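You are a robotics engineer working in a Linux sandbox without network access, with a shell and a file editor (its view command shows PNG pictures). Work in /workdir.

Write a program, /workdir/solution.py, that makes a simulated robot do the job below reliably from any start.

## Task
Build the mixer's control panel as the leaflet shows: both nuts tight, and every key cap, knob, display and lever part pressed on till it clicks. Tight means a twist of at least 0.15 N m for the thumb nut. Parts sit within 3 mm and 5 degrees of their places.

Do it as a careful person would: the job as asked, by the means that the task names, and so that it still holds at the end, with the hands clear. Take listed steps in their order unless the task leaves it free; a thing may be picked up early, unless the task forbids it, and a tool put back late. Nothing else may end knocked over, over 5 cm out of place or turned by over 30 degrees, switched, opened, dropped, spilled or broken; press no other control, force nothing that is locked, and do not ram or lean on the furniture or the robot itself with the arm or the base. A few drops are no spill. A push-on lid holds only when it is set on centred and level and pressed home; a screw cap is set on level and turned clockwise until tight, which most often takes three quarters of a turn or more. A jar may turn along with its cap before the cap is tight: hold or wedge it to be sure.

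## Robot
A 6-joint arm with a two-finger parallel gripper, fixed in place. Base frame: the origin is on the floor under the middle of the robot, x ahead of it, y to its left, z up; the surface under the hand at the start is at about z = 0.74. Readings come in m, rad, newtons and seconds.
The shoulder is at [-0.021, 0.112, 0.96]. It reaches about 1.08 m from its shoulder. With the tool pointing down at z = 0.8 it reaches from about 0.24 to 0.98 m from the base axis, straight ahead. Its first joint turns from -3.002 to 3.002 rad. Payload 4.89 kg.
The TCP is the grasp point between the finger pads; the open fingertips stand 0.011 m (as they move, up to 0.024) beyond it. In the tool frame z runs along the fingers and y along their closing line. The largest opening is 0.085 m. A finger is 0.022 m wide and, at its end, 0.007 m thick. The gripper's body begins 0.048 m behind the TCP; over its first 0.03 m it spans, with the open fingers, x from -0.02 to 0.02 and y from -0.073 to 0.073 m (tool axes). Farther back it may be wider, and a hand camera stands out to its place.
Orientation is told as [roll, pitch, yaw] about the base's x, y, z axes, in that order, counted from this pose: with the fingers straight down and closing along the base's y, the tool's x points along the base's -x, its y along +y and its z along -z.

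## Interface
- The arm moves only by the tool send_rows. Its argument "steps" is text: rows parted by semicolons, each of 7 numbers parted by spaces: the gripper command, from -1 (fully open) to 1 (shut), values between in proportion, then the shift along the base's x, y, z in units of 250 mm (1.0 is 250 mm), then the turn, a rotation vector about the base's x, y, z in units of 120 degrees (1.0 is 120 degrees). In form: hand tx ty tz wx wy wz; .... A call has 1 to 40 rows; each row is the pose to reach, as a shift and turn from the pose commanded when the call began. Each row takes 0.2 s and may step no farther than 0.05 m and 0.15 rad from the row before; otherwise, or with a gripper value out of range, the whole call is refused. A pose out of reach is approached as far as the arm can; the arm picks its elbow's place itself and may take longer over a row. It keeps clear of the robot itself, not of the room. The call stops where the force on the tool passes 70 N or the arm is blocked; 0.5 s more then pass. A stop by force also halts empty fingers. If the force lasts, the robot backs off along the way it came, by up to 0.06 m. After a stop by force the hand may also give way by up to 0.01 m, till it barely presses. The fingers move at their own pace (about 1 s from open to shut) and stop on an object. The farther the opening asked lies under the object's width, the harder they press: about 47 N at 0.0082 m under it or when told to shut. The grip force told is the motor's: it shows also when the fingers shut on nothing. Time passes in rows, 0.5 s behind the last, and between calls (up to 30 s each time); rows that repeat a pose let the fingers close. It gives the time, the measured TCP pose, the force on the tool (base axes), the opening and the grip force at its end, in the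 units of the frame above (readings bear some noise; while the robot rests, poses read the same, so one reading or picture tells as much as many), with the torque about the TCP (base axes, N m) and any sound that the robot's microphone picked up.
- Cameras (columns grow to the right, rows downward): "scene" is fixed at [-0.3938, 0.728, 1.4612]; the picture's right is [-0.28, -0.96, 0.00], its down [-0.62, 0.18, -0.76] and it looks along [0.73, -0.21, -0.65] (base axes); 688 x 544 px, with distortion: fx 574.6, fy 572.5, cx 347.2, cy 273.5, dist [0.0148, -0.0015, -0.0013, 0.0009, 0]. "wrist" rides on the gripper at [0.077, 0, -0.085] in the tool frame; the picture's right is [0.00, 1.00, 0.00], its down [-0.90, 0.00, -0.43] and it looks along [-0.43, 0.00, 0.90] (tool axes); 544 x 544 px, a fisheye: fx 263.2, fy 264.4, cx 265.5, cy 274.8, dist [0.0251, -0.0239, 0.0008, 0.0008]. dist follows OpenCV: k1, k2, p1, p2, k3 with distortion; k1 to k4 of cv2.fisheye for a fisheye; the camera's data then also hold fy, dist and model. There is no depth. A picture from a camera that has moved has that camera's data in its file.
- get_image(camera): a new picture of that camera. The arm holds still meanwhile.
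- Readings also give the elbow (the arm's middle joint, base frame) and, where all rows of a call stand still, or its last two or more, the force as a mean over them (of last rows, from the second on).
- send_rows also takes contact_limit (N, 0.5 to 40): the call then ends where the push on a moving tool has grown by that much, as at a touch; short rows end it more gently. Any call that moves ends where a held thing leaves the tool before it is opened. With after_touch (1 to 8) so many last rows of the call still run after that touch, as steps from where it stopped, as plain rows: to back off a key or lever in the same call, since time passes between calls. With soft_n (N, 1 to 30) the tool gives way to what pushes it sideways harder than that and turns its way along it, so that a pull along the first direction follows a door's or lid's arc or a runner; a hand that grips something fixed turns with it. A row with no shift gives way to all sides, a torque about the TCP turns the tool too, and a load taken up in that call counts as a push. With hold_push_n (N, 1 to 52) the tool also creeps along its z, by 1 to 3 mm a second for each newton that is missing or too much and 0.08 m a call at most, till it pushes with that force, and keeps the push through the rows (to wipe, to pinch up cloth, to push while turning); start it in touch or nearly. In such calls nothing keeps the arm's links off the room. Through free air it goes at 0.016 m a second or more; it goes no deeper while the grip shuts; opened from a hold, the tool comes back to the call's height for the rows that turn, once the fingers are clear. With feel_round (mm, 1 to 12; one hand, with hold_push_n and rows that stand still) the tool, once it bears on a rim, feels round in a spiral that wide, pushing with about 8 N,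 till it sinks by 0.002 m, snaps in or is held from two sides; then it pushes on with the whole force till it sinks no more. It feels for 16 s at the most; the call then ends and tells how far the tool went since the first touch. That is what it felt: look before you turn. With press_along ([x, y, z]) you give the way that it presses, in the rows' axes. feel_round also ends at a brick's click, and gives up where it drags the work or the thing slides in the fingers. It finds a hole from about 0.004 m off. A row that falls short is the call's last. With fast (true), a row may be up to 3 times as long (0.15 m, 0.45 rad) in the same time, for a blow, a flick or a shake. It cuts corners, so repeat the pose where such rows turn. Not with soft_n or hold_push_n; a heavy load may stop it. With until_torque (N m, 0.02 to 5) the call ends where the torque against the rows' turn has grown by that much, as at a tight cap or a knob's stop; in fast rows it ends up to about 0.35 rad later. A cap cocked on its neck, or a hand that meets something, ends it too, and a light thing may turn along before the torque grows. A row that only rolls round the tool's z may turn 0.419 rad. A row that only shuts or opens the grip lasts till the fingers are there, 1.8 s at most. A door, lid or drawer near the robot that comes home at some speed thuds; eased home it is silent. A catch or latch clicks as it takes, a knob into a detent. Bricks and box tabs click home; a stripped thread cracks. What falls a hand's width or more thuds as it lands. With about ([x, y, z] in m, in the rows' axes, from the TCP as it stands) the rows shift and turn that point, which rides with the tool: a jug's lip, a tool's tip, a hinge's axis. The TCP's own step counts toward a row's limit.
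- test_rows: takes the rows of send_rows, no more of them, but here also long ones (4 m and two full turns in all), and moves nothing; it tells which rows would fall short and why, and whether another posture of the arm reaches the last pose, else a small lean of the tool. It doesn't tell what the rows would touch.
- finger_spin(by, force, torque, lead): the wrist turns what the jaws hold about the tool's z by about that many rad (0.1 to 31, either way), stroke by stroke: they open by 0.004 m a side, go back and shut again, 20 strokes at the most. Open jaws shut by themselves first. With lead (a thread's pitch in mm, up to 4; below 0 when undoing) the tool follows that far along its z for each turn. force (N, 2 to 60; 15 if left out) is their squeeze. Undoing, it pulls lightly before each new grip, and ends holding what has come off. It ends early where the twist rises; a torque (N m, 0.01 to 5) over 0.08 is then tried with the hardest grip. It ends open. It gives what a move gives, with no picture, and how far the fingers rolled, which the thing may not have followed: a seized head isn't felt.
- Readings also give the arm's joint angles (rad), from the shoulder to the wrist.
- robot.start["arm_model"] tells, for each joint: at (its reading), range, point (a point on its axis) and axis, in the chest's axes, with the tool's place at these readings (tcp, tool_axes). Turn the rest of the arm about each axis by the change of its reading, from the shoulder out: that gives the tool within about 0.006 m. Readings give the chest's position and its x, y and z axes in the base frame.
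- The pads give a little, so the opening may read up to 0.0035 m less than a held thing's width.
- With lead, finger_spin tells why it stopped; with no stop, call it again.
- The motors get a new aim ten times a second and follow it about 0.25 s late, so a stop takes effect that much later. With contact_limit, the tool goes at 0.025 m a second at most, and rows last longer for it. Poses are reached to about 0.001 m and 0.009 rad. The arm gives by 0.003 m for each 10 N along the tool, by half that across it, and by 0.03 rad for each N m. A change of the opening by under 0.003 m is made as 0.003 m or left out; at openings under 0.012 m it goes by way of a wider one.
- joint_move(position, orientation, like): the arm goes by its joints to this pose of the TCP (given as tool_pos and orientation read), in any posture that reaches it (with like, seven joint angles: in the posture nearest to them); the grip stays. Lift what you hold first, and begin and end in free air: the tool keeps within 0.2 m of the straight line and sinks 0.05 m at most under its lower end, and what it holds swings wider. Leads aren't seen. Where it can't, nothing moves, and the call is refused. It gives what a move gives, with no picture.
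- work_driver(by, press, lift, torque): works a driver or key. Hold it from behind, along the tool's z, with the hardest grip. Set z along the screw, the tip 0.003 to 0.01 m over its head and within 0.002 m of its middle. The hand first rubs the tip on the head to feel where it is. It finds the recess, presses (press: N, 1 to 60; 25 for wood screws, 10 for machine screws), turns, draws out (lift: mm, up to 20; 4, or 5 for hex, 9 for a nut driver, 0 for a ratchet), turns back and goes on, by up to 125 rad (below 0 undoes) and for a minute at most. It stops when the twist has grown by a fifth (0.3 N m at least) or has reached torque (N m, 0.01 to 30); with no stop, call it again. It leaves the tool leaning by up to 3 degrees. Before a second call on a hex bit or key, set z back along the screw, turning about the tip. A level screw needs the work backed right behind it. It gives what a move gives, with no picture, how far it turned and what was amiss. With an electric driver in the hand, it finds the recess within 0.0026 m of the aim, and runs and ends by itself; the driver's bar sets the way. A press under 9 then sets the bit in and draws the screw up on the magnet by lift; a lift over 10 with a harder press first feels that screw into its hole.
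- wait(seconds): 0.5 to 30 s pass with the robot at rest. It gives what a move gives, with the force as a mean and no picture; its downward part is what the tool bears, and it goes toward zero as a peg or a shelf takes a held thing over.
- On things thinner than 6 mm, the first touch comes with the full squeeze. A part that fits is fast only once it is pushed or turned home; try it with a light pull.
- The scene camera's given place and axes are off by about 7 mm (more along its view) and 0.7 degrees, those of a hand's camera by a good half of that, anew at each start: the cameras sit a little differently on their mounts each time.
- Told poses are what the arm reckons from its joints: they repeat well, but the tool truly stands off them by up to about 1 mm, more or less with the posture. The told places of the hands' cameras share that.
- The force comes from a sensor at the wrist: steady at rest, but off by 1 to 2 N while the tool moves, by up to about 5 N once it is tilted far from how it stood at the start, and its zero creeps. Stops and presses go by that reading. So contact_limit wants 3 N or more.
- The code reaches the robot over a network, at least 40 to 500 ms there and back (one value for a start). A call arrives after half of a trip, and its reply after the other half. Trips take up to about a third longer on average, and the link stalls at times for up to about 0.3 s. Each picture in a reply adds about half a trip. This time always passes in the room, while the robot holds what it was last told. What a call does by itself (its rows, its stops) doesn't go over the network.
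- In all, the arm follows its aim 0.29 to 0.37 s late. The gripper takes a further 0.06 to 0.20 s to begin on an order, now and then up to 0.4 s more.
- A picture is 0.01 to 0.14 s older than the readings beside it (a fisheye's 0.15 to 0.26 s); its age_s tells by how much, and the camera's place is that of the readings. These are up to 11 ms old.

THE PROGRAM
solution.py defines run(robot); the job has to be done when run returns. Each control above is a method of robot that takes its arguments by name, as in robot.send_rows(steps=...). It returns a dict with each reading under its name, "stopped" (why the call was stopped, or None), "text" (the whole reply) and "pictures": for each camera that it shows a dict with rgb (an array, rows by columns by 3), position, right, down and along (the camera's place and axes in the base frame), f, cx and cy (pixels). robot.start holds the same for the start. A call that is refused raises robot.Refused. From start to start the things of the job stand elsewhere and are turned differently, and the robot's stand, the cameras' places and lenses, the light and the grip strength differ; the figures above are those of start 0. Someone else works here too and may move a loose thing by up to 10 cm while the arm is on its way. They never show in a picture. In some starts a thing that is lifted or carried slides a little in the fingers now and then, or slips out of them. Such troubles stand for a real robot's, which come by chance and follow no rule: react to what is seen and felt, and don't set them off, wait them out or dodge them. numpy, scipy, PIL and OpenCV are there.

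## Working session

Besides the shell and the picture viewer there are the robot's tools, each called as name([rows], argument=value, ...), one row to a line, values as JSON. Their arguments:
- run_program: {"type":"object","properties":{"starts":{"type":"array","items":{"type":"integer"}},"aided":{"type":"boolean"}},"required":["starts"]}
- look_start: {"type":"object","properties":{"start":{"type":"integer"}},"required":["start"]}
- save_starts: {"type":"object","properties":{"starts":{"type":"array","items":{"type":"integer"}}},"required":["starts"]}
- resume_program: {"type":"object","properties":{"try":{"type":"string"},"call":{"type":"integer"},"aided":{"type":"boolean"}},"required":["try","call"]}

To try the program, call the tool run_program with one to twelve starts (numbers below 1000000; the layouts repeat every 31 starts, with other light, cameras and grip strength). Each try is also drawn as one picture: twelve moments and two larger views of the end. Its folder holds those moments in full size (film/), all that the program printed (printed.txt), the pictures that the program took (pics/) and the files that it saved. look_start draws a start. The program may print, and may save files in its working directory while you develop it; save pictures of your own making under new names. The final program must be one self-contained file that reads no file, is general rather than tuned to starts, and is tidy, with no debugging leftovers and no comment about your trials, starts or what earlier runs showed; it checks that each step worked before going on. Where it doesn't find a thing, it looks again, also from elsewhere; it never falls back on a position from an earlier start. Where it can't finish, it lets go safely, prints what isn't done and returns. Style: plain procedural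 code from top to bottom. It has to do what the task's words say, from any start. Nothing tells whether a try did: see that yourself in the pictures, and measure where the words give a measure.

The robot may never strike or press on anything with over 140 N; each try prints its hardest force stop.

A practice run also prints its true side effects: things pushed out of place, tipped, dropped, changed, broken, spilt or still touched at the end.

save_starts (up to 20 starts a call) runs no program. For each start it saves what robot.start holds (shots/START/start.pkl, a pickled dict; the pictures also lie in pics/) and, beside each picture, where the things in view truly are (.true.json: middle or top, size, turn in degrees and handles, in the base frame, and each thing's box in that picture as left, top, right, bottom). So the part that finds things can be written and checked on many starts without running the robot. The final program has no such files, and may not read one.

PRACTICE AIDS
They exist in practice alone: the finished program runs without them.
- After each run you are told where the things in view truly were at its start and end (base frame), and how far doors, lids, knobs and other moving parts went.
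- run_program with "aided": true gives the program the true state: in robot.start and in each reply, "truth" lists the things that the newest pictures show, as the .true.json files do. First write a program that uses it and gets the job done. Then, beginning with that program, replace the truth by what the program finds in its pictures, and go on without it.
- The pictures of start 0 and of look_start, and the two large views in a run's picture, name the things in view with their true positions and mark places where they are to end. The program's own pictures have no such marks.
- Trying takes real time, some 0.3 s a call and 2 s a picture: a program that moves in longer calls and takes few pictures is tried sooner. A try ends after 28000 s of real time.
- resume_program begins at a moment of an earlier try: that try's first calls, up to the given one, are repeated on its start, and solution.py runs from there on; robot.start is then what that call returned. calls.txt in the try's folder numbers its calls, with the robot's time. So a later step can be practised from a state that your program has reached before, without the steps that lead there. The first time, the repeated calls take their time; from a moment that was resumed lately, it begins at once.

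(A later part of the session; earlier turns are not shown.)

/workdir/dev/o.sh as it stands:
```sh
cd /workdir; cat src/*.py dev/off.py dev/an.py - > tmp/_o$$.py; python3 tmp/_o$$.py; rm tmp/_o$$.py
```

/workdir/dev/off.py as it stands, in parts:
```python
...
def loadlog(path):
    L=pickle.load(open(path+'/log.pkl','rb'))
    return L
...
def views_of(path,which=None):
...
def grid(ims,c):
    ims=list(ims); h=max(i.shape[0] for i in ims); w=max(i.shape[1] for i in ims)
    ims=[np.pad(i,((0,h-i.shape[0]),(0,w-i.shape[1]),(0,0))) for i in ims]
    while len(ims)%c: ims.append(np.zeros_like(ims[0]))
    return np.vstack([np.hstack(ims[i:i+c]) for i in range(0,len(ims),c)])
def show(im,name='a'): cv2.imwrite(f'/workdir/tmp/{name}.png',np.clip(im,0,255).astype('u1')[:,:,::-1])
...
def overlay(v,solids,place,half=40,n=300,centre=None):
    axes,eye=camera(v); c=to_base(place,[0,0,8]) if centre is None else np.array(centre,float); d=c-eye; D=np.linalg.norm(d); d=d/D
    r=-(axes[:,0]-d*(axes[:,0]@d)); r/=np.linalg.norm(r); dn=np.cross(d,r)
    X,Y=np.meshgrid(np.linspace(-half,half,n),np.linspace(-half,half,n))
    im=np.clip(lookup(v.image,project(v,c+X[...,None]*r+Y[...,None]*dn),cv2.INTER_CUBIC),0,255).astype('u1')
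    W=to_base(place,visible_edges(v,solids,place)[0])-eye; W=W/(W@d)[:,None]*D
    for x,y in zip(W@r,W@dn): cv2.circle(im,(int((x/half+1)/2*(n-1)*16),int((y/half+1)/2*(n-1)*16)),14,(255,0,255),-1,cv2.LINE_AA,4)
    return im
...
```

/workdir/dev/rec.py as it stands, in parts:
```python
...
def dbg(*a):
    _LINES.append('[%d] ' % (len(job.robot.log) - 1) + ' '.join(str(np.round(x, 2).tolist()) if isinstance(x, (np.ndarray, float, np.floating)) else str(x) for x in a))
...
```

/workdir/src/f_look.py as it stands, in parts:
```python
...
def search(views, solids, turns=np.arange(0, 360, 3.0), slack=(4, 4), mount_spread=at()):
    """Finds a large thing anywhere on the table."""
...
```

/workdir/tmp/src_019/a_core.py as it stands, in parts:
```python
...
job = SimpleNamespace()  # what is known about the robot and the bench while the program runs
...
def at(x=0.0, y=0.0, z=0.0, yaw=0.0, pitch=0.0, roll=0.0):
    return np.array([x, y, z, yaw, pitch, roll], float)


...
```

```bash
cd /workdir; cat > dev/brief.sh <<'E'
for r in "$@"; do echo "== $r"; grep -E "DROP|TROUBLE|SKIPPED|newcomer [1-9]|examine [a-z]+ [2-9]|put down" $r/dbg.txt | sed -E 's/\[([-0-9.]+), ([-0-9.]+), ([-0-9.]+)[^]]*\]/(\1,\2,\3)/g; s/\.[0-9]+([,)])/\1/g' | cut -c1-130; done
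E
bash dev/brief.sh runs/019_start11 runs/019_start12 runs/019_start13
```

```text
== runs/019_start11
[79] newcomer 602 (-106,57,42)
[87] DROP nut (209,40,62)
[89] TROUBLE let go on purpose
[108] examine white 5 (751,481,739) white0 0.88 0.88 | nut0 0.48 0.31 | nut2 0.36 0.19 |
[118] examine stem 5 (621,334,739) stem1 0.60 0.85 | nut1 0.68 0.68 | nut2 0.53 0.60 |
[128] examine knob 5 (603,351,739) nut1 0.68 0.72 | nut1 0.48 0.64 | nut2 0.51 0.61 |
[138] put down nut 1 (574,346,739) (0,0,-0)
[150] examine nut 5 (573,347,739) nut1 0.72 1.07 | nut1 0.41 0.76 | white0 0.52 0.52 |
[160] put down nut 0 (574,346,739) (-0,0,0)
[173] examine nut 5 (573,347,739) nut0 0.81 0.98 | nut2 0.40 0.58 | white0 0.47 0.47 |
[192] newcomer 424 (105,55,42)
[212] newcomer 693 (-92,-7,42)
[231] newcomer 670 (-66,-7,42)
[251] newcomer 650 (-40,-8,42)
[259] DROP red (-80,-29,78)
[261] TROUBLE let go on purpose
[270] newcomer 639 (-84,-37,42)
[279] put down red 0 (417,530,739) (-0,0,-4)
[291] examine red 5 (417,532,739) red1 0.81 1.06 | red1 0.81 0.81 | red0 0.52 0.52 |
[302] put down red 1 (417,530,739) (-0,-0,0)
[314] examine red 5 (418,531,739) red1 0.76 0.76 | red0 0.53 0.53 | red1 0.77 0.52 |
[325] put down red 0 (417,530,739) (0,0,1)
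[337] examine red 5 (417,531,739) red0 0.88 0.88 | red2 0.88 0.62 | red1 0.56 0.31 |
[356] newcomer 661 (-11,-8,42)
[376] newcomer 705 (-92,-51,42)
[384] DROP green (-28,-51,78)
[386] TROUBLE let go on purpose
[395] newcomer 540 (36,-33,42)
[404] put down green 0 (474,460,739) (0,0,-4)
[416] examine green 5 (703,648,739) green0 0.79 0.79 | green2 0.77 0.52 | green1 0.62 0.38 |
[425] put down green 0 (657,618,739) (0,-0,-0)
[437] examine green 5 (657,618,739) green0 0.85 0.85 | green2 0.82 0.57 | green1 0.56 0.31 |
[454] newcomer 700 (-66,-52,42)
[464] examine green 5 (474,460,739) green1 0.81 1.06 | green1 0.80 0.55 | green0 0.53 0.53 |
[475] put down green 0 (458,474,739) (-0,-0,1)
[487] examine green 5 (457,475,739) green0 0.93 0.93 | green2 0.92 0.67 | green1 0.55 0.35 |
[505] newcomer 664 (-39,-52,42)
[515] examine green 5 (948,560,739) green0 0.99 0.99 | green1 0.75 0.75 | green2 0.99 0.74 |
[520] TROUBLE the grasp missed
[535] examine green 5 (948,561,739) green0 0.99 0.99 | green2 0.99 0.74 | green1 0.64 0.64 |
[540] TROUBLE the grasp missed
[555] examine green 5 (948,561,739) green0 0.99 0.99 | green2 0.99 0.74 | green1 0.52 0.52 |
[560] TROUBLE the grasp missed
[575] examine green 5 (948,561,739) green0 0.99 0.99 | green2 1.00 0.75 | green1 0.61 0.61 |
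[580] TROUBLE the grasp missed
[595] examine green 5 (948,562,739) green0 1.00 1.00 | green2 1.00 0.75 | green1 0.63 0.63 |
[600] TROUBLE the grasp missed
[615] examine green 5 (948,562,739) green0 1.00 1.00 | green2 1.00 0.75 | green1 0.64 0.64 |
[620] TROUBLE the grasp missed
[635] examine green 5 (948,562,739) green0 1.00 1.00 | green2 1.00 0.75 | green1 0.68 0.68 |
[640] TROUBLE the grasp missed
[640] SKIPPED green
[650] TROUBLE a move fell short: stopped in row 6: the force on the tool changed by as much as was asked; the commanded pose now l
[665] DROP blue (-17,61,78)
[667] TROUBLE let go on purpose
[686] examine blue 5 (616,761,739) blue2 0.87 1.12 | blue0 0.87 0.87 | blue1 0.53 0.53 |
[695] put down blue 2 (612,658,739) (0,-0,-0)
[707] examine blue 5 (613,658,739) blue2 0.82 1.07 | blue0 0.83 0.83 | blue1 0.62 0.37 |
[716] put down blue 1 (454,741,739) (-0,0,1)
[728] examine blue 5 (453,742,739) blue1 0.82 1.07 | blue1 0.82 0.66 | blue0 0.61 0.61 |
[737] put down blue 0 (480,727,739) (-0,0,1)
[749] examine blue 5 (479,728,739) blue0 0.86 0.86 | blue2 0.86 0.61 | blue1 0.59 0.34 |
[767] newcomer 569 (43,-7,42)
[787] newcomer 451 (27,-51,42)
[798] put down yellow 0 (718,552,739) (-0,0,0)
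[819] newcomer 666 (57,-52,42)
[840] newcomer 490 (33,46,42)
[862] newcomer 518 (65,45,42)
[885] newcomer 3094 (-28,46,42)
[896] put down stem 0 (678,328,739) (0,0,3)
[906] DROP stem (185,-32,52)
[908] TROUBLE let go on purpose
[917] newcomer 134 (138,-51,54)
[922] TROUBLE the grasp missed
[927] newcomer 126 (138,-51,54)
[937] examine stem 5 (589,363,739) stem1 0.58 0.83 | stem0 0.36 0.36 | grip0 0.35 0.35 |
[947] put down stem 1 (614,320,739) (0,-0,-0)
[959] examine stem 5 (610,317,739) stem1 0.59 0.84 | stem0 0.35 0.35 | grip0 0.32 0.32 |
[968] put down stem 0 (614,320,739) (-0,0,2)
[980] examine stem 5 (616,321,739) stem0 0.70 0.70 | grip0 0.22 0.22 | display0 0.06 0.06 |
[1000] newcomer 572 (96,-31,42)
[1021] newcomer 1399 (110,-33,69)
== runs/019_start12
[79] newcomer 404 (-105,55,45)
[90] put down nut 0 (540,712,738) (-0,-0,-0)
[100] DROP nut (26,-8,78)
[102] TROUBLE let go on purpose
[112] newcomer 287 (24,12,42)
[121] put down nut 0 (593,387,738) (-0,-0,-4)
[133] examine nut 5 (592,388,738) nut1 0.76 1.11 | nut1 0.45 0.81 | stem1 0.36 0.59 |
[143] put down nut 0 (593,387,738) (0,-0,1)
[155] examine nut 5 (594,387,738) nut0 0.87 1.04 | nut2 0.43 0.60 | white0 0.52 0.52 |
[174] newcomer 97 (102,49,42)
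[194] newcomer 632 (-94,-7,42)
[215] newcomer 593 (-67,-7,42)
[235] newcomer 610 (-39,-7,42)
[243] DROP red (35,-203,58)
[245] TROUBLE let go on purpose
[265] examine red 5 (401,610,738) red2 0.79 1.04 | red0 0.78 0.78 | red1 0.55 0.30 |
[275] put down red 1 (379,600,738) (0,0,1)
[287] examine red 5 (380,601,738) red1 0.68 0.93 | red0 0.50 0.50 | red1 0.69 0.46 |
[297] put down red 0 (369,582,738) (0,0,1)
[309] examine red 5 (370,584,738) red0 0.81 0.81 | red2 0.72 0.47 | red1 0.53 0.28 |
[326] newcomer 646 (-11,-7,42)
[346] newcomer 678 (-94,-51,42)
[354] DROP green (-60,-21,78)
[356] TROUBLE let go on purpose
[366] newcomer 661 (-48,-35,42)
[377] put down green 0 (507,663,738) (0,0,-4)
[389] examine green 5 (507,664,738) green2 0.78 1.03 | green0 0.74 0.74 | green1 0.52 0.27 |
[400] put down green 1 (435,706,738) (0,0,1)
[413] examine green 5 (802,441,738) green0 0.71 0.71 | green2 0.68 0.43 | green1 0.56 0.31 |
[431] newcomer 665 (-67,-51,42)
[441] examine green 5 (434,707,738) green1 0.77 1.02 | green0 0.61 0.61 | green1 0.77 0.52 |
[450] put down green 0 (435,706,738) (-0,-0,1)
[462] examine green 5 (434,706,738) green0 0.71 0.71 | green2 0.68 0.43 | green1 0.45 0.22 |
[468] TROUBLE a move fell short: stopped in row 6: the held thing left the tool; the commanded pose is now the measured one
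[488] examine green 5 (441,702,738) green1 0.72 0.97 | green0 0.59 0.59 | green1 0.73 0.48 |
[499] put down green 0 (435,706,738) (0,0,1)
[511] examine green 5 (434,707,738) green0 0.78 0.78 | green2 0.77 0.52 | green1 0.45 0.20 |
[529] newcomer 634 (-38,-51,42)
[539] examine green 5 (870,459,738) green0 0.75 0.75 | green2 0.75 0.50 | green1 0.55 0.30 |
[548] put down green 0 (804,429,738) (0,-0,0)
[560] examine green 5 (804,429,738) green0 0.83 0.83 | green2 0.79 0.54 | green1 0.54 0.39 |
[566] DROP green (-54,111,78)
[568] TROUBLE let go on purpose
[588] examine green 5 (672,499,738) green2 0.78 1.03 | green0 0.79 0.79 | green1 0.54 0.34 |
[597] put down green 2 (687,392,738) (0,0,0)
[609] examine green 5 (687,393,738) green2 0.69 0.94 | green0 0.77 0.77 | green1 0.46 0.21 |
[619] put down green 1 (670,381,738) (-0,-0,1)
[631] examine green 5 (670,379,738) green1 0.74 0.99 | green2 0.52 0.55 | green1 0.74 0.53 |
[640] put down green 0 (670,381,738) (-0,-0,1)
[652] examine green 5 (669,380,738) green0 0.78 0.78 | green2 0.67 0.42 | green1 0.43 0.18 |
[670] newcomer 673 (-11,-50,42)
[692] newcomer 606 (41,-6,42)
[712] newcomer 495 (26,-49,42)
[731] newcomer 658 (56,-50,42)
[751] newcomer 501 (31,47,42)
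[762] put down knob 0 (409,785,738) (-0,-0,0)
[784] newcomer 500 (66,47,42)
[792] DROP display (-54,116,50)
[794] TROUBLE let go on purpose
[804] newcomer 603 (-41,75,66)
[809] TROUBLE the grasp missed
[814] newcomer 612 (-41,76,66)
[819] TROUBLE the grasp missed
[824] newcomer 597 (-42,76,63)
[829] TROUBLE the grasp missed
[834] newcomer 620 (-42,76,63)
[839] TROUBLE the grasp missed
[844] newcomer 598 (-42,77,63)
[849] TROUBLE the grasp missed
[854] newcomer 613 (-41,76,66)
[859] TROUBLE the grasp missed
[859] SKIPPED display
[875] put down stem 1 (388,617,738) (-0,-0,0)
[888] put down stem 0 (388,617,738) (-0,-0,2)
[897] TROUBLE a move fell short: stopped in row 3: the held thing left the tool; the commanded pose is now the measured one
[917] examine nut 5 (384,607,738) stem0 0.73 0.73 | grip0 0.25 0.25 | display0 0.08 0.08 |
[936] newcomer 388 (98,-26,48)
[947] put down grip 0 (636,360,738) (0,0,-0)
[971] newcomer 1299 (117,-34,57)
== runs/019_start13
[77] newcomer 621 (-107,57,42)
[85] DROP nut (107,-10,78)
[87] TROUBLE let go on purpose
[96] newcomer 453 (107,11,42)
[105] put down nut 0 (609,495,739) (0,0,-4)
[117] examine nut 5 (610,495,739) nut2 0.90 1.08 | nut0 0.53 0.71 | white0 0.55 0.55 |
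[126] put down nut 1 (565,424,739) (0,0,1)
[138] examine nut 5 (566,426,739) nut1 0.72 1.08 | nut1 0.50 0.86 | nut0 0.53 0.67 |
[148] put down nut 0 (550,411,739) (-0,-0,0)
[160] examine nut 5 (549,411,739) nut0 0.90 1.07 | nut2 0.39 0.56 | white0 0.49 0.49 |
[179] newcomer 562 (107,57,42)
[199] newcomer 656 (-93,-7,42)
[218] newcomer 693 (-66,-7,42)
[237] newcomer 681 (-40,-8,42)
[245] DROP red (-42,47,78)
[247] TROUBLE let go on purpose
[256] newcomer 617 (-79,54,42)
[265] put down red 0 (382,797,739) (-0,-0,-4)
[277] examine red 5 (382,797,739) red1 0.76 1.01 | red1 0.77 0.65 | red0 0.63 0.63 |
[286] put down red 1 (382,797,739) (0,0,0)
[298] examine red 5 (383,797,739) red1 0.76 1.01 | red1 0.76 0.51 | red0 0.46 0.46 |
[307] put down red 0 (382,797,739) (-0,0,0)
[319] examine red 5 (381,797,739) red0 0.85 0.85 | red2 0.82 0.57 | red1 0.65 0.40 |
[337] newcomer 677 (-12,-7,42)
[356] newcomer 706 (-93,-52,42)
[364] DROP green (-37,-54,78)
[366] TROUBLE let go on purpose
[385] examine green 5 (437,478,739) green2 0.79 1.04 | green0 0.81 0.81 | green1 0.62 0.37 |
[396] put down green 1 (429,472,739) (0,-0,0)
[408] examine green 5 (429,473,739) green1 0.68 0.93 | green0 0.54 0.54 | green1 0.65 0.53 |
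[418] put down green 0 (458,474,739) (0,0,1)
[431] examine green 5 (458,474,739) green0 0.88 0.88 | green2 0.85 0.60 | green1 0.59 0.47 |
[449] newcomer 738 (-68,-52,42)
[459] examine green 5 (663,641,739) green0 0.76 0.76 | green2 0.74 0.49 | green1 0.62 0.43 |
[477] newcomer 734 (-39,-52,42)
[487] examine green 5 (616,426,739) green0 0.85 0.85 | green2 0.84 0.59 | green1 0.50 0.25 |
[493] DROP green (116,-40,78)
[495] TROUBLE let go on purpose
[514] examine green 5 (439,508,739) green1 0.71 0.71 | green1 0.73 0.48 | green0 0.45 0.45 |
[525] put down green 0 (424,501,739) (-0,-0,0)
[538] examine green 5 (423,500,739) green0 0.93 0.93 | green2 0.89 0.64 | green1 0.60 0.46 |
[556] newcomer 707 (-11,-52,42)
[577] newcomer 580 (40,-7,42)
[597] newcomer 519 (26,-52,42)
[617] newcomer 699 (55,-52,42)
[639] newcomer 509 (32,46,42)
[659] newcomer 543 (64,45,42)
[667] DROP display (148,44,78)
[669] TROUBLE let go on purpose
[678] newcomer 281 (137,15,72)
[683] TROUBLE the grasp missed
[688] newcomer 281 (137,15,72)
[693] TROUBLE the grasp missed
[698] newcomer 280 (138,14,66)
[703] TROUBLE the grasp missed
[708] newcomer 288 (138,15,66)
[713] TROUBLE the grasp missed
[718] newcomer 268 (137,16,72)
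[723] TROUBLE the grasp missed
[728] newcomer 280 (137,14,66)
[733] TROUBLE the grasp missed
[733] SKIPPED display
[749] put down stem 1 (412,485,739) (-0,0,0)
[762] put down stem 0 (424,501,739) (0,-0,3)
[787] newcomer 647 (137,4,72)
[806] newcomer 1578 (111,-32,66)
```

```bash
cd /workdir; for r in 14 15 16 17 18; do echo == $r; grep -B14 -E "SKIPPED" runs/019_start$r/dbg.txt | grep -vE "follow|search" | cut -c1-170| tail -22; grep -E "DROP|TROUBLE" runs/019_start$r/dbg.txt | grep -v purpose | cut -c1-70 | tr '\n' ';'; echo; done; tail -12 runs/019_start17/dbg.txt | cut -c1-200; grep took runs/019_start11/dbg.txt | sed -n '19,21p'
```

```text
== 14
[793] took stem [-0.25, 0.41, -0.17, 0.36, -0.29, 0.23] 0.0
[794] TROUBLE the grasp missed
[799] newcomer 161 [137.76, -32.65, 66.0]
[803] took stem [0.57, -0.19, 0.13, 0.08, 0.23, 0.23] 0.0
[804] TROUBLE the grasp missed
[809] newcomer 157 [138.2, -32.99, 66.0]
[813] took stem [0.23, -0.44, 0.03, -0.34, 0.11, 0.52] 0.0
[814] TROUBLE the grasp missed
[814] SKIPPED stem
--
[1142] in hand [np.float64(0.9), np.float64(0.9)] 0.73 0.73 20.1
[1143] touch [0.05, 0.01, -1.5, 0.08, 0.11, -0.11] [-1.1, 1.5, 0.2] []
[1144] push 16 [542.6, 508.9, 805.0, -43.89, 0.17, 0.11] [2.1, 1.7, 1.0] []
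[1145] push 24 [542.8, 509.1, 804.2, -43.89, 0.11, 0.17] [-2.4, -1.8, 23.6] []
[1146] push 31 [543.1, 509.4, 804.2, -43.89, 0.11, 0.11] [-4.0, -2.9, 30.0] []
[1152] push 30 [542.4, 508.9, 821.5, -43.89, 0.11, -0.0] [-3.4, -0.7, 12.0] []
[1153] push 40 [542.4, 508.8, 821.4, -43.89, 0.06, 0.23] [-9.9, -5.7, 41.3] []
[1154] push 50 [542.4, 508.8, 821.4, -43.89, -0.11, 0.17] [-11.4, -7.1, 49.6] []
[1159] SEATED grip False [1.56, 0.25, -2.2, 0.74] 0.24 []
[1159] newcomer 1724 [95.39, -31.4, 42.0]
[1159] TROUBLE the part isn't fast
[1159] SKIPPED grip
[100] DROP nut [181.11, 73.84, 62.23];[233] DROP red [-20.68, 60.18, 78.0];[344] DROP green [-42.41, -44.94, 78.0];[505] DROP green [168.17, 3.78, 78.0];[683] DROP display [243.61, 59.59, 50.36];[748] TROUBLE the part has slid in the fingers;[764] TROUBLE the grasp missed;[774] TROUBLE the grasp missed;[784] TROUBLE the grasp missed;[794] TROUBLE the grasp missed;[804] TROUBLE the grasp missed;[814] TROUBLE the grasp missed;[847] TROUBLE the part isn't fast;[899] TROUBLE the part isn't fast;[951] TROUBLE the part isn't fast;[1003] TROUBLE the part isn't fast;[1055] TROUBLE the part isn't fast;[1107] TROUBLE the part isn't fast;[1159] TROUBLE the part isn't fast;
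== 15
[646] newcomer 0 
[657] examine green 5 [352.89, 535.01, 738.2, 25.83, -0.0, 0.0] green0 0.51 0.51 | green1 0.65 0.40 | green1 0.65 0.40 |
[662] took green [0.21, -0.51, 0.59, 0.12, 0.17, 0.11] 15.0
[663] TROUBLE the grasp missed
[668] newcomer 0 
[679] examine green 5 [351.75, 536.72, 738.2, 26.33, -0.0, 0.0] green0 0.53 0.53 | green1 0.65 0.42 | green1 0.65 0.40 |
[684] took green [-0.65, -0.12, 0.49, 0.08, -0.29, -0.0] 15.0
[685] TROUBLE the grasp missed
[690] newcomer 0 
[701] examine green 5 [350.43, 539.17, 738.2, 27.12, -0.0, 0.0] green0 0.52 0.52 | green1 0.63 0.39 | green1 0.63 0.38 |
[706] took green [0.67, 0.23, 0.19, 0.09, 0.17, -0.11] 15.3
[707] TROUBLE the grasp missed
[707] SKIPPED green
[87] DROP nut [29.61, 85.41, 78.0];[284] DROP red [-92.25, 27.43, 78.0];[407] DROP green [-35.48, -37.42, 78.0];[565] TROUBLE the grasp missed;[597] TROUBLE the grasp missed;[619] TROUBLE the grasp missed;[641] TROUBLE the grasp missed;[663] TROUBLE the grasp missed;[685] TROUBLE the grasp missed;[707] TROUBLE the grasp missed;[724] DROP blue [127.63, -4.95, 78.0];[960] TROUBLE the part can't be taken;[1019] TROUBLE the part can't be taken;[1103] DROP stem [112.29, 73.92, 78.0];
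== 16
[281] survey [392.3, 573.63, 739.12, -49.71, -0.0, 0.0] [1.5, 1.36, 0.74, -0.36, -0.24, 0.25] green609,564 green654,493 green737,453 stem518,661 grip794,577 yellow752,512
[291] examine knob 5 [491.19, 398.77, 739.12, 104.7, -0.0, 0.0] white0 0.61 0.61 | nut0 0.62 0.53 | knob0 0.40 0.40 |
[301] examine display 5 [624.9, 396.65, 739.12, -123.27, -0.0, 0.0] display0 0.76 0.76 | white0 0.56 0.56 | grip0 0.23 0.23 |
[311] examine knob 5 [358.37, 419.14, 739.12, 90.0, -0.0, 0.0] knob0 0.99 0.99 | white0 0.58 0.58 | stem1 0.30 0.55 |
[321] examine stem 5 [516.8, 661.73, 739.12, -32.01, -0.0, 0.0] stem1 0.64 0.89 | white0 0.48 0.48 | knob0 0.40 0.40 |
[332] examine white 5 [805.12, 448.13, 739.12, 179.0, -0.0, 0.0] white0 0.88 0.88 | nut0 0.50 0.33 | knob0 0.22 0.22 |
[342] examine grip 5 [794.46, 577.32, 739.12, 113.62, -0.0, 0.0] grip0 0.73 0.73 | stem1 0.35 0.60 | white0 0.60 0.60 |
[352] examine knob 5 [181.59, 587.17, 739.12, 45.0, -0.0, 0.0] knob0 0.98 0.98 | white0 0.61 0.61 | stem1 0.28 0.53 |
[352] SKIPPED nut
--
[947] took display [0.73, 0.08, -0.22, -0.33, 0.29, 0.0] 0.0
[948] TROUBLE the grasp missed
[953] newcomer 353 [135.7, 57.41, 72.0]
[957] took display [0.17, 0.0, 0.48, 0.34, -0.23, -0.11] 0.0
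[958] TROUBLE the grasp missed
[963] newcomer 366 [135.58, 57.51, 72.0]
[967] took display [0.0, 0.11, 0.48, -0.19, 0.0, 0.0] 0.0
[968] TROUBLE the grasp missed
[973] newcomer 350 [135.75, 57.32, 72.0]
[977] took display [0.33, 0.77, -0.32, -0.22, -0.11, 0.17] 0.0
[978] TROUBLE the grasp missed
[978] SKIPPED display
[87] DROP nut [217.36, 38.27, 62.31];[365] TROUBLE the grasp missed;[441] DROP red [-63.28, 47.54, 78.0];[562] DROP green [-40.8, -34.44, 78.0];[703] DROP green [161.27, 73.16, 78.0];[912] DROP display [195.8, 80.43, 50.54];[928] TROUBLE the grasp missed;[938] TROUBLE the grasp missed;[948] TROUBLE the grasp missed;[958] TROUBLE the grasp missed;[968] TROUBLE the grasp missed;[978] TROUBLE the grasp missed;
== 17
[37] TROUBLE there is no clear way for the arm;
== 18
[421] examine nut 5 [704.11, 517.17, 739.0, 95.28, -0.0, 0.0] white0 0.51 0.51 | nut0 0.56 0.38 | knob0 0.37 0.37 |
[431] examine white 5 [647.57, 434.57, 739.0, -166.93, -0.0, 0.0] white0 0.76 0.76 | nut0 0.56 0.38 | grip0 0.22 0.22 |
[441] examine stem 5 [647.5, 712.84, 739.0, 146.95, -0.0, 0.0] stem1 0.69 0.94 | white0 0.59 0.59 | grip0 0.40 0.40 |
[451] examine knob 5 [566.12, 730.57, 739.0, 135.0, -0.0, 0.0] knob0 1.00 1.00 | white0 0.55 0.55 | nut0 0.53 0.35 |
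[461] examine white 5 [690.6, 286.97, 739.0, 49.43, -0.0, 0.0] white0 0.58 0.58 | display0 0.28 0.28 | grip0 0.24 0.24 |
[471] examine knob 5 [647.72, 434.22, 739.0, -167.79, -0.0, 0.0] white0 0.88 0.88 | nut0 0.49 0.31 | display0 0.22 0.22 |
[481] examine display 5 [712.56, 302.66, 739.0, 48.14, -0.0, 0.0] display0 0.95 0.95 | white0 0.39 0.39 | grip0 0.21 0.21 |
[491] examine grip 5 [792.76, 206.24, 739.0, -40.34, -0.0, 0.0] stem1 0.41 0.66 | grip0 0.66 0.66 | stem1 0.32 0.54 |
[491] SKIPPED nut
--
[1007] took display [-0.16, 0.02, -0.4, 0.05, -0.17, 0.23] 0.0
[1008] TROUBLE the grasp missed
[1013] newcomer 275 [139.4, -8.92, 72.0]
[1017] took display [0.68, 0.25, 0.4, 0.12, 0.0, -0.17] 0.0
[1018] TROUBLE the grasp missed
[1023] newcomer 277 [139.39, -8.91, 72.0]
[1027] took display [-0.12, -0.12, -0.1, 0.17, 0.17, 0.0] 0.0
[1028] TROUBLE the grasp missed
[1033] newcomer 275 [139.45, -8.97, 72.0]
[1037] took display [0.33, 0.21, -0.1, -0.22, 0.17, 0.11] 0.0
[1038] TROUBLE the grasp missed
[1038] SKIPPED display
[82] DROP nut [136.78, 60.42, 78.0];[577] DROP red [-78.97, 20.88, 78.0];[655] DROP green [-57.18, -60.73, 78.0];[760] DROP green [161.94, 28.28, 78.0];[972] DROP display [205.44, -17.42, 50.66];[988] TROUBLE the grasp missed;[998] TROUBLE the grasp missed;[1008] TROUBLE the grasp missed;[1018] TROUBLE the grasp missed;[1028] TROUBLE the grasp missed;[1038] TROUBLE the grasp missed;
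[14] search [1.0, 722.12, 724.66, 740.19, -46.76] [0.45, 658.36, 858.89, 740.19, -68.46]
[14] search [0.86, 337.68, 864.29, 740.19, -44.16] [0.54, 338.14, 864.13, 740.19, 135.81]
[14] survey [540.11, 610.64, 740.19, 120.74, -0.0, 0.0] [-3.09, 2.88, 2.24, 0.35, -0.05, 0.47] blue815,379 stem759,613 white406,536 green767,503 nut441,501 display728,369 green634,343 yellow564,341 gr
[22] calibrated 11 [541.53, 610.37, 739.83, 120.65, -0.0, 0.0] [-3.62, 1.32, 2.72, 0.31, -0.06, 0.54] 0.95
[24] follow [0.79, 1.12, -0.12] 1.0
[28] follow [-0.04, 0.29, 0.02] 0.9
[31] follow [-0.34, 0.36, 0.05] 0.96
[35] took plate [-0.44, -0.08, 0.51, -0.39, -0.23, 0.11] 8.9
[37] plate in hand [-16.54, 130.01, -33.39, -89.26, 0.75, 0.29] 0.96
[37] TROUBLE there is no clear way for the arm
[52] search [0.83, 541.4, 610.49, 739.83, 120.69] [0.32, 538.53, 609.71, 739.83, -61.64]
[52] survey [541.4, 610.49, 739.83, 120.69, -0.0, 0.0] [-3.62, 1.32, 2.72, 0.31, -0.06, 0.54] blue816,378 stem761,613 white409,534 green767,504 nut447,499 blue753,370 green636,342 yellow565,340 green6
[441] took green [0.1, 0.07, 0.44, 0.11, -0.11, 0.11] 19.9
[469] took green [0.4, -0.1, 0.2, -0.29, -0.11, -0.1] 19.9
[491] took green [-0.36, 0.16, -0.36, 0.11, 0.17, -0.23] 19.9
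```

```bash
cd /workdir; cat > tmp/t_run.py <<'E'
import re
def setup(p):
    txt=open(p+'/dbg.txt').read(); m=re.search(r'calibrated \d+ (\[.*?\]) (\[.*?\])',txt)
    job.sounds=''; job.shoulder=np.array([60.,0,960]); job.panel=np.array(eval(m[1])); job.mount=np.array(eval(m[2])); job.table=job.panel[2]; job.held=None
    return txt
def last_views(p,call,n):
    k=dict(vars(job)); L=loadlog(p); c=[i for i in range(call+1) if L[i][0]=='get_image'][-n:]; V=views_of(p,c); vars(job).update(k); return V
E
(cat tmp/t_run.py; cat <<'E'
ims=[]
for p,c,pl in [('16',291,(491,399)),('18',421,(705,517)),('15',657,(353,535))]:
    p='runs/019_start'+p; setup(p)
    ims+=[overlay(v,[],at(*pl,job.table),28,230) for v in last_views(p,c,5)]
im=grid(ims,5); ims=[]
for p,c in [('12',804),('13',678),('14',799)]:
    p='runs/019_start'+p; setup(p)
    ims.append(last_views(p,c,2)[0].image[130:430,80:463])
show(grid([im,np.hstack(ims)],1))
E
) | dev/o.sh; grep -E "^\[(519|520|539|9[0-6][0-9])\]" runs/019_start11/dbg.txt | head -3; sed -n '/^\[8[89][0-9]\]/,/^\[960\]/p' runs/019_start15/dbg.txt | cut -c1-150 | tail -14; grep -B3 "has slid" runs/019_start14/dbg.txt
```

```text
[519] took green [0.3, 0.33, 0.18, -0.02, -0.12, 0.23] 26.3
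[520] TROUBLE the grasp missed
[539] took green [0.21, -0.41, 0.38, 0.08, 0.11, 0.23] 26.3
[914] examine white 1 [578.92, 336.21, 738.2, 164.06, -0.0, 0.0] white0 0.53 0.53 |
[916] examine grip 1 [596.69, 331.67, 738.2, 164.29, -0.0, 0.0] grip0 0.80 0.80 |
[918] examine stem 1 [588.38, 675.13, 738.2, 23.34, -0.0, 0.0] stem1 0.62 0.62 | stem1 0.41 0.41 |
[932] search [0.88, 433.29, 610.15, 738.2, -46.52] [0.37, 428.2, 602.05, 738.2, 131.14]
[932] survey [433.29, 610.15, 738.2, -46.52, -0.0, 0.0] [-3.46, 2.3, 2.84, -0.07, -0.07, -0.04] grip597,331 stem588,673 display412,407 green349,538 gr
[934] examine display 1 [412.32, 407.85, 738.2, 48.36, -0.0, 0.0] display0 0.91 0.91 |
[936] examine display 1 [411.77, 407.82, 738.2, 48.22, -0.0, 0.0] display0 1.00 1.00 |
[938] examine display 1 [412.34, 407.28, 738.2, 48.32, -0.0, 0.0] display0 1.00 1.00 |
[940] examine grip 1 [397.72, 428.48, 738.2, 49.0, -0.0, 0.0] grip0 0.30 0.30 |
[942] examine grip 1 [597.22, 331.68, 738.2, 165.39, -0.0, 0.0] grip0 0.79 0.79 |
[944] examine stem 1 [588.51, 675.09, 738.2, 23.44, -0.0, 0.0] stem1 0.60 0.60 | stem1 0.36 0.36 |
[958] search [0.9, 433.23, 610.05, 738.2, -46.51] [0.36, 428.63, 602.32, 738.2, 130.3]
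[958] survey [433.23, 610.05, 738.2, -46.51, -0.0, 0.0] [-3.46, 2.3, 2.84, -0.07, -0.07, -0.04] grip597,330 stem589,672 display411,407 green352,538 gr
[960] examine display 1 [412.34, 407.87, 738.2, 48.35, -0.0, 0.0] display0 0.91 0.91 |
[746] follow [0.0, 0.62, -0.17] 0.8
[748] follow [0.16, -0.08, 0.17] 0.77
[748] in hand [np.float64(-0.5), np.float64(-0.5)] 0.38 0.38 18.0
[748] TROUBLE the part has slid in the fingers
```

View /workdir/tmp/a.png

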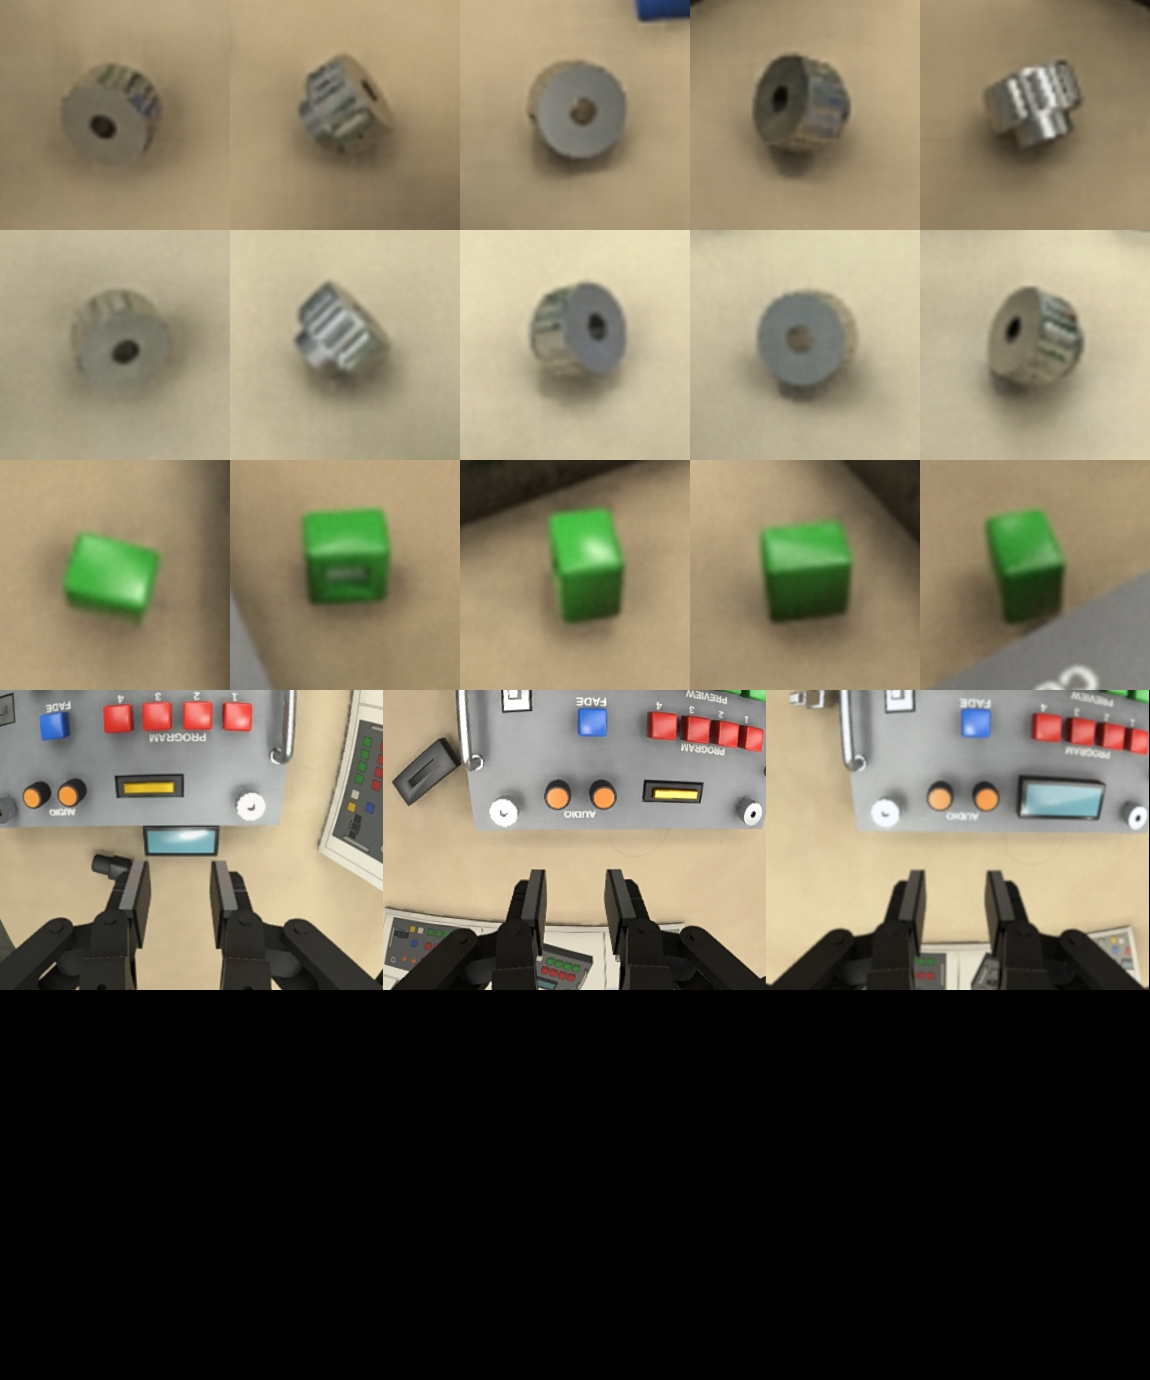

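```bash
cd /workdir; ls; wc -l src/*.py dev/*; ls runs | tail -40
```

```text
dev
pics
runs
shots
solution.py
src
start0
tmp
  253 src/a_core.py
   82 src/b_cam.py
  185 src/c_fit.py
  144 src/d_spot.py
  198 src/e_plan.py
  246 src/f_look.py
  307 src/g_job.py
   33 dev/an.py
    1 dev/b.sh
    1 dev/brief.sh
   17 dev/e1.py
   22 dev/e2.py
   19 dev/e3.py
   22 dev/e4.py
   12 dev/e5.py
   15 dev/e6.py
    9 dev/e7.py
   11 dev/e8.py
    7 dev/ed.py
   23 dev/fit2.py
  112 dev/fitlib.py
   78 dev/lib0.py
    1 dev/o.sh
   54 dev/off.py
   27 dev/rec.py
    9 dev/s1.py
   26 dev/s2.py
   37 dev/x_drop.py
   38 dev/x_flip.py
 1989 total
009_start0
010_start0
011_start0
012_start0
013_start42
013_start43
013_start49
013_start50
013_start56
013_start57
014_start0
015_start0
016_start1
016_start2
016_start3
016_start4
016_start5
016_start6
016_start7
016_start8
017_start10
017_start3
017_start4
017_start5
017_start6
017_start7
017_start8
017_start9
018_start0
018_start3
018_start4
018_start49
019_start11
019_start12
019_start13
019_start14
019_start15
019_start16
019_start17
019_start18
```

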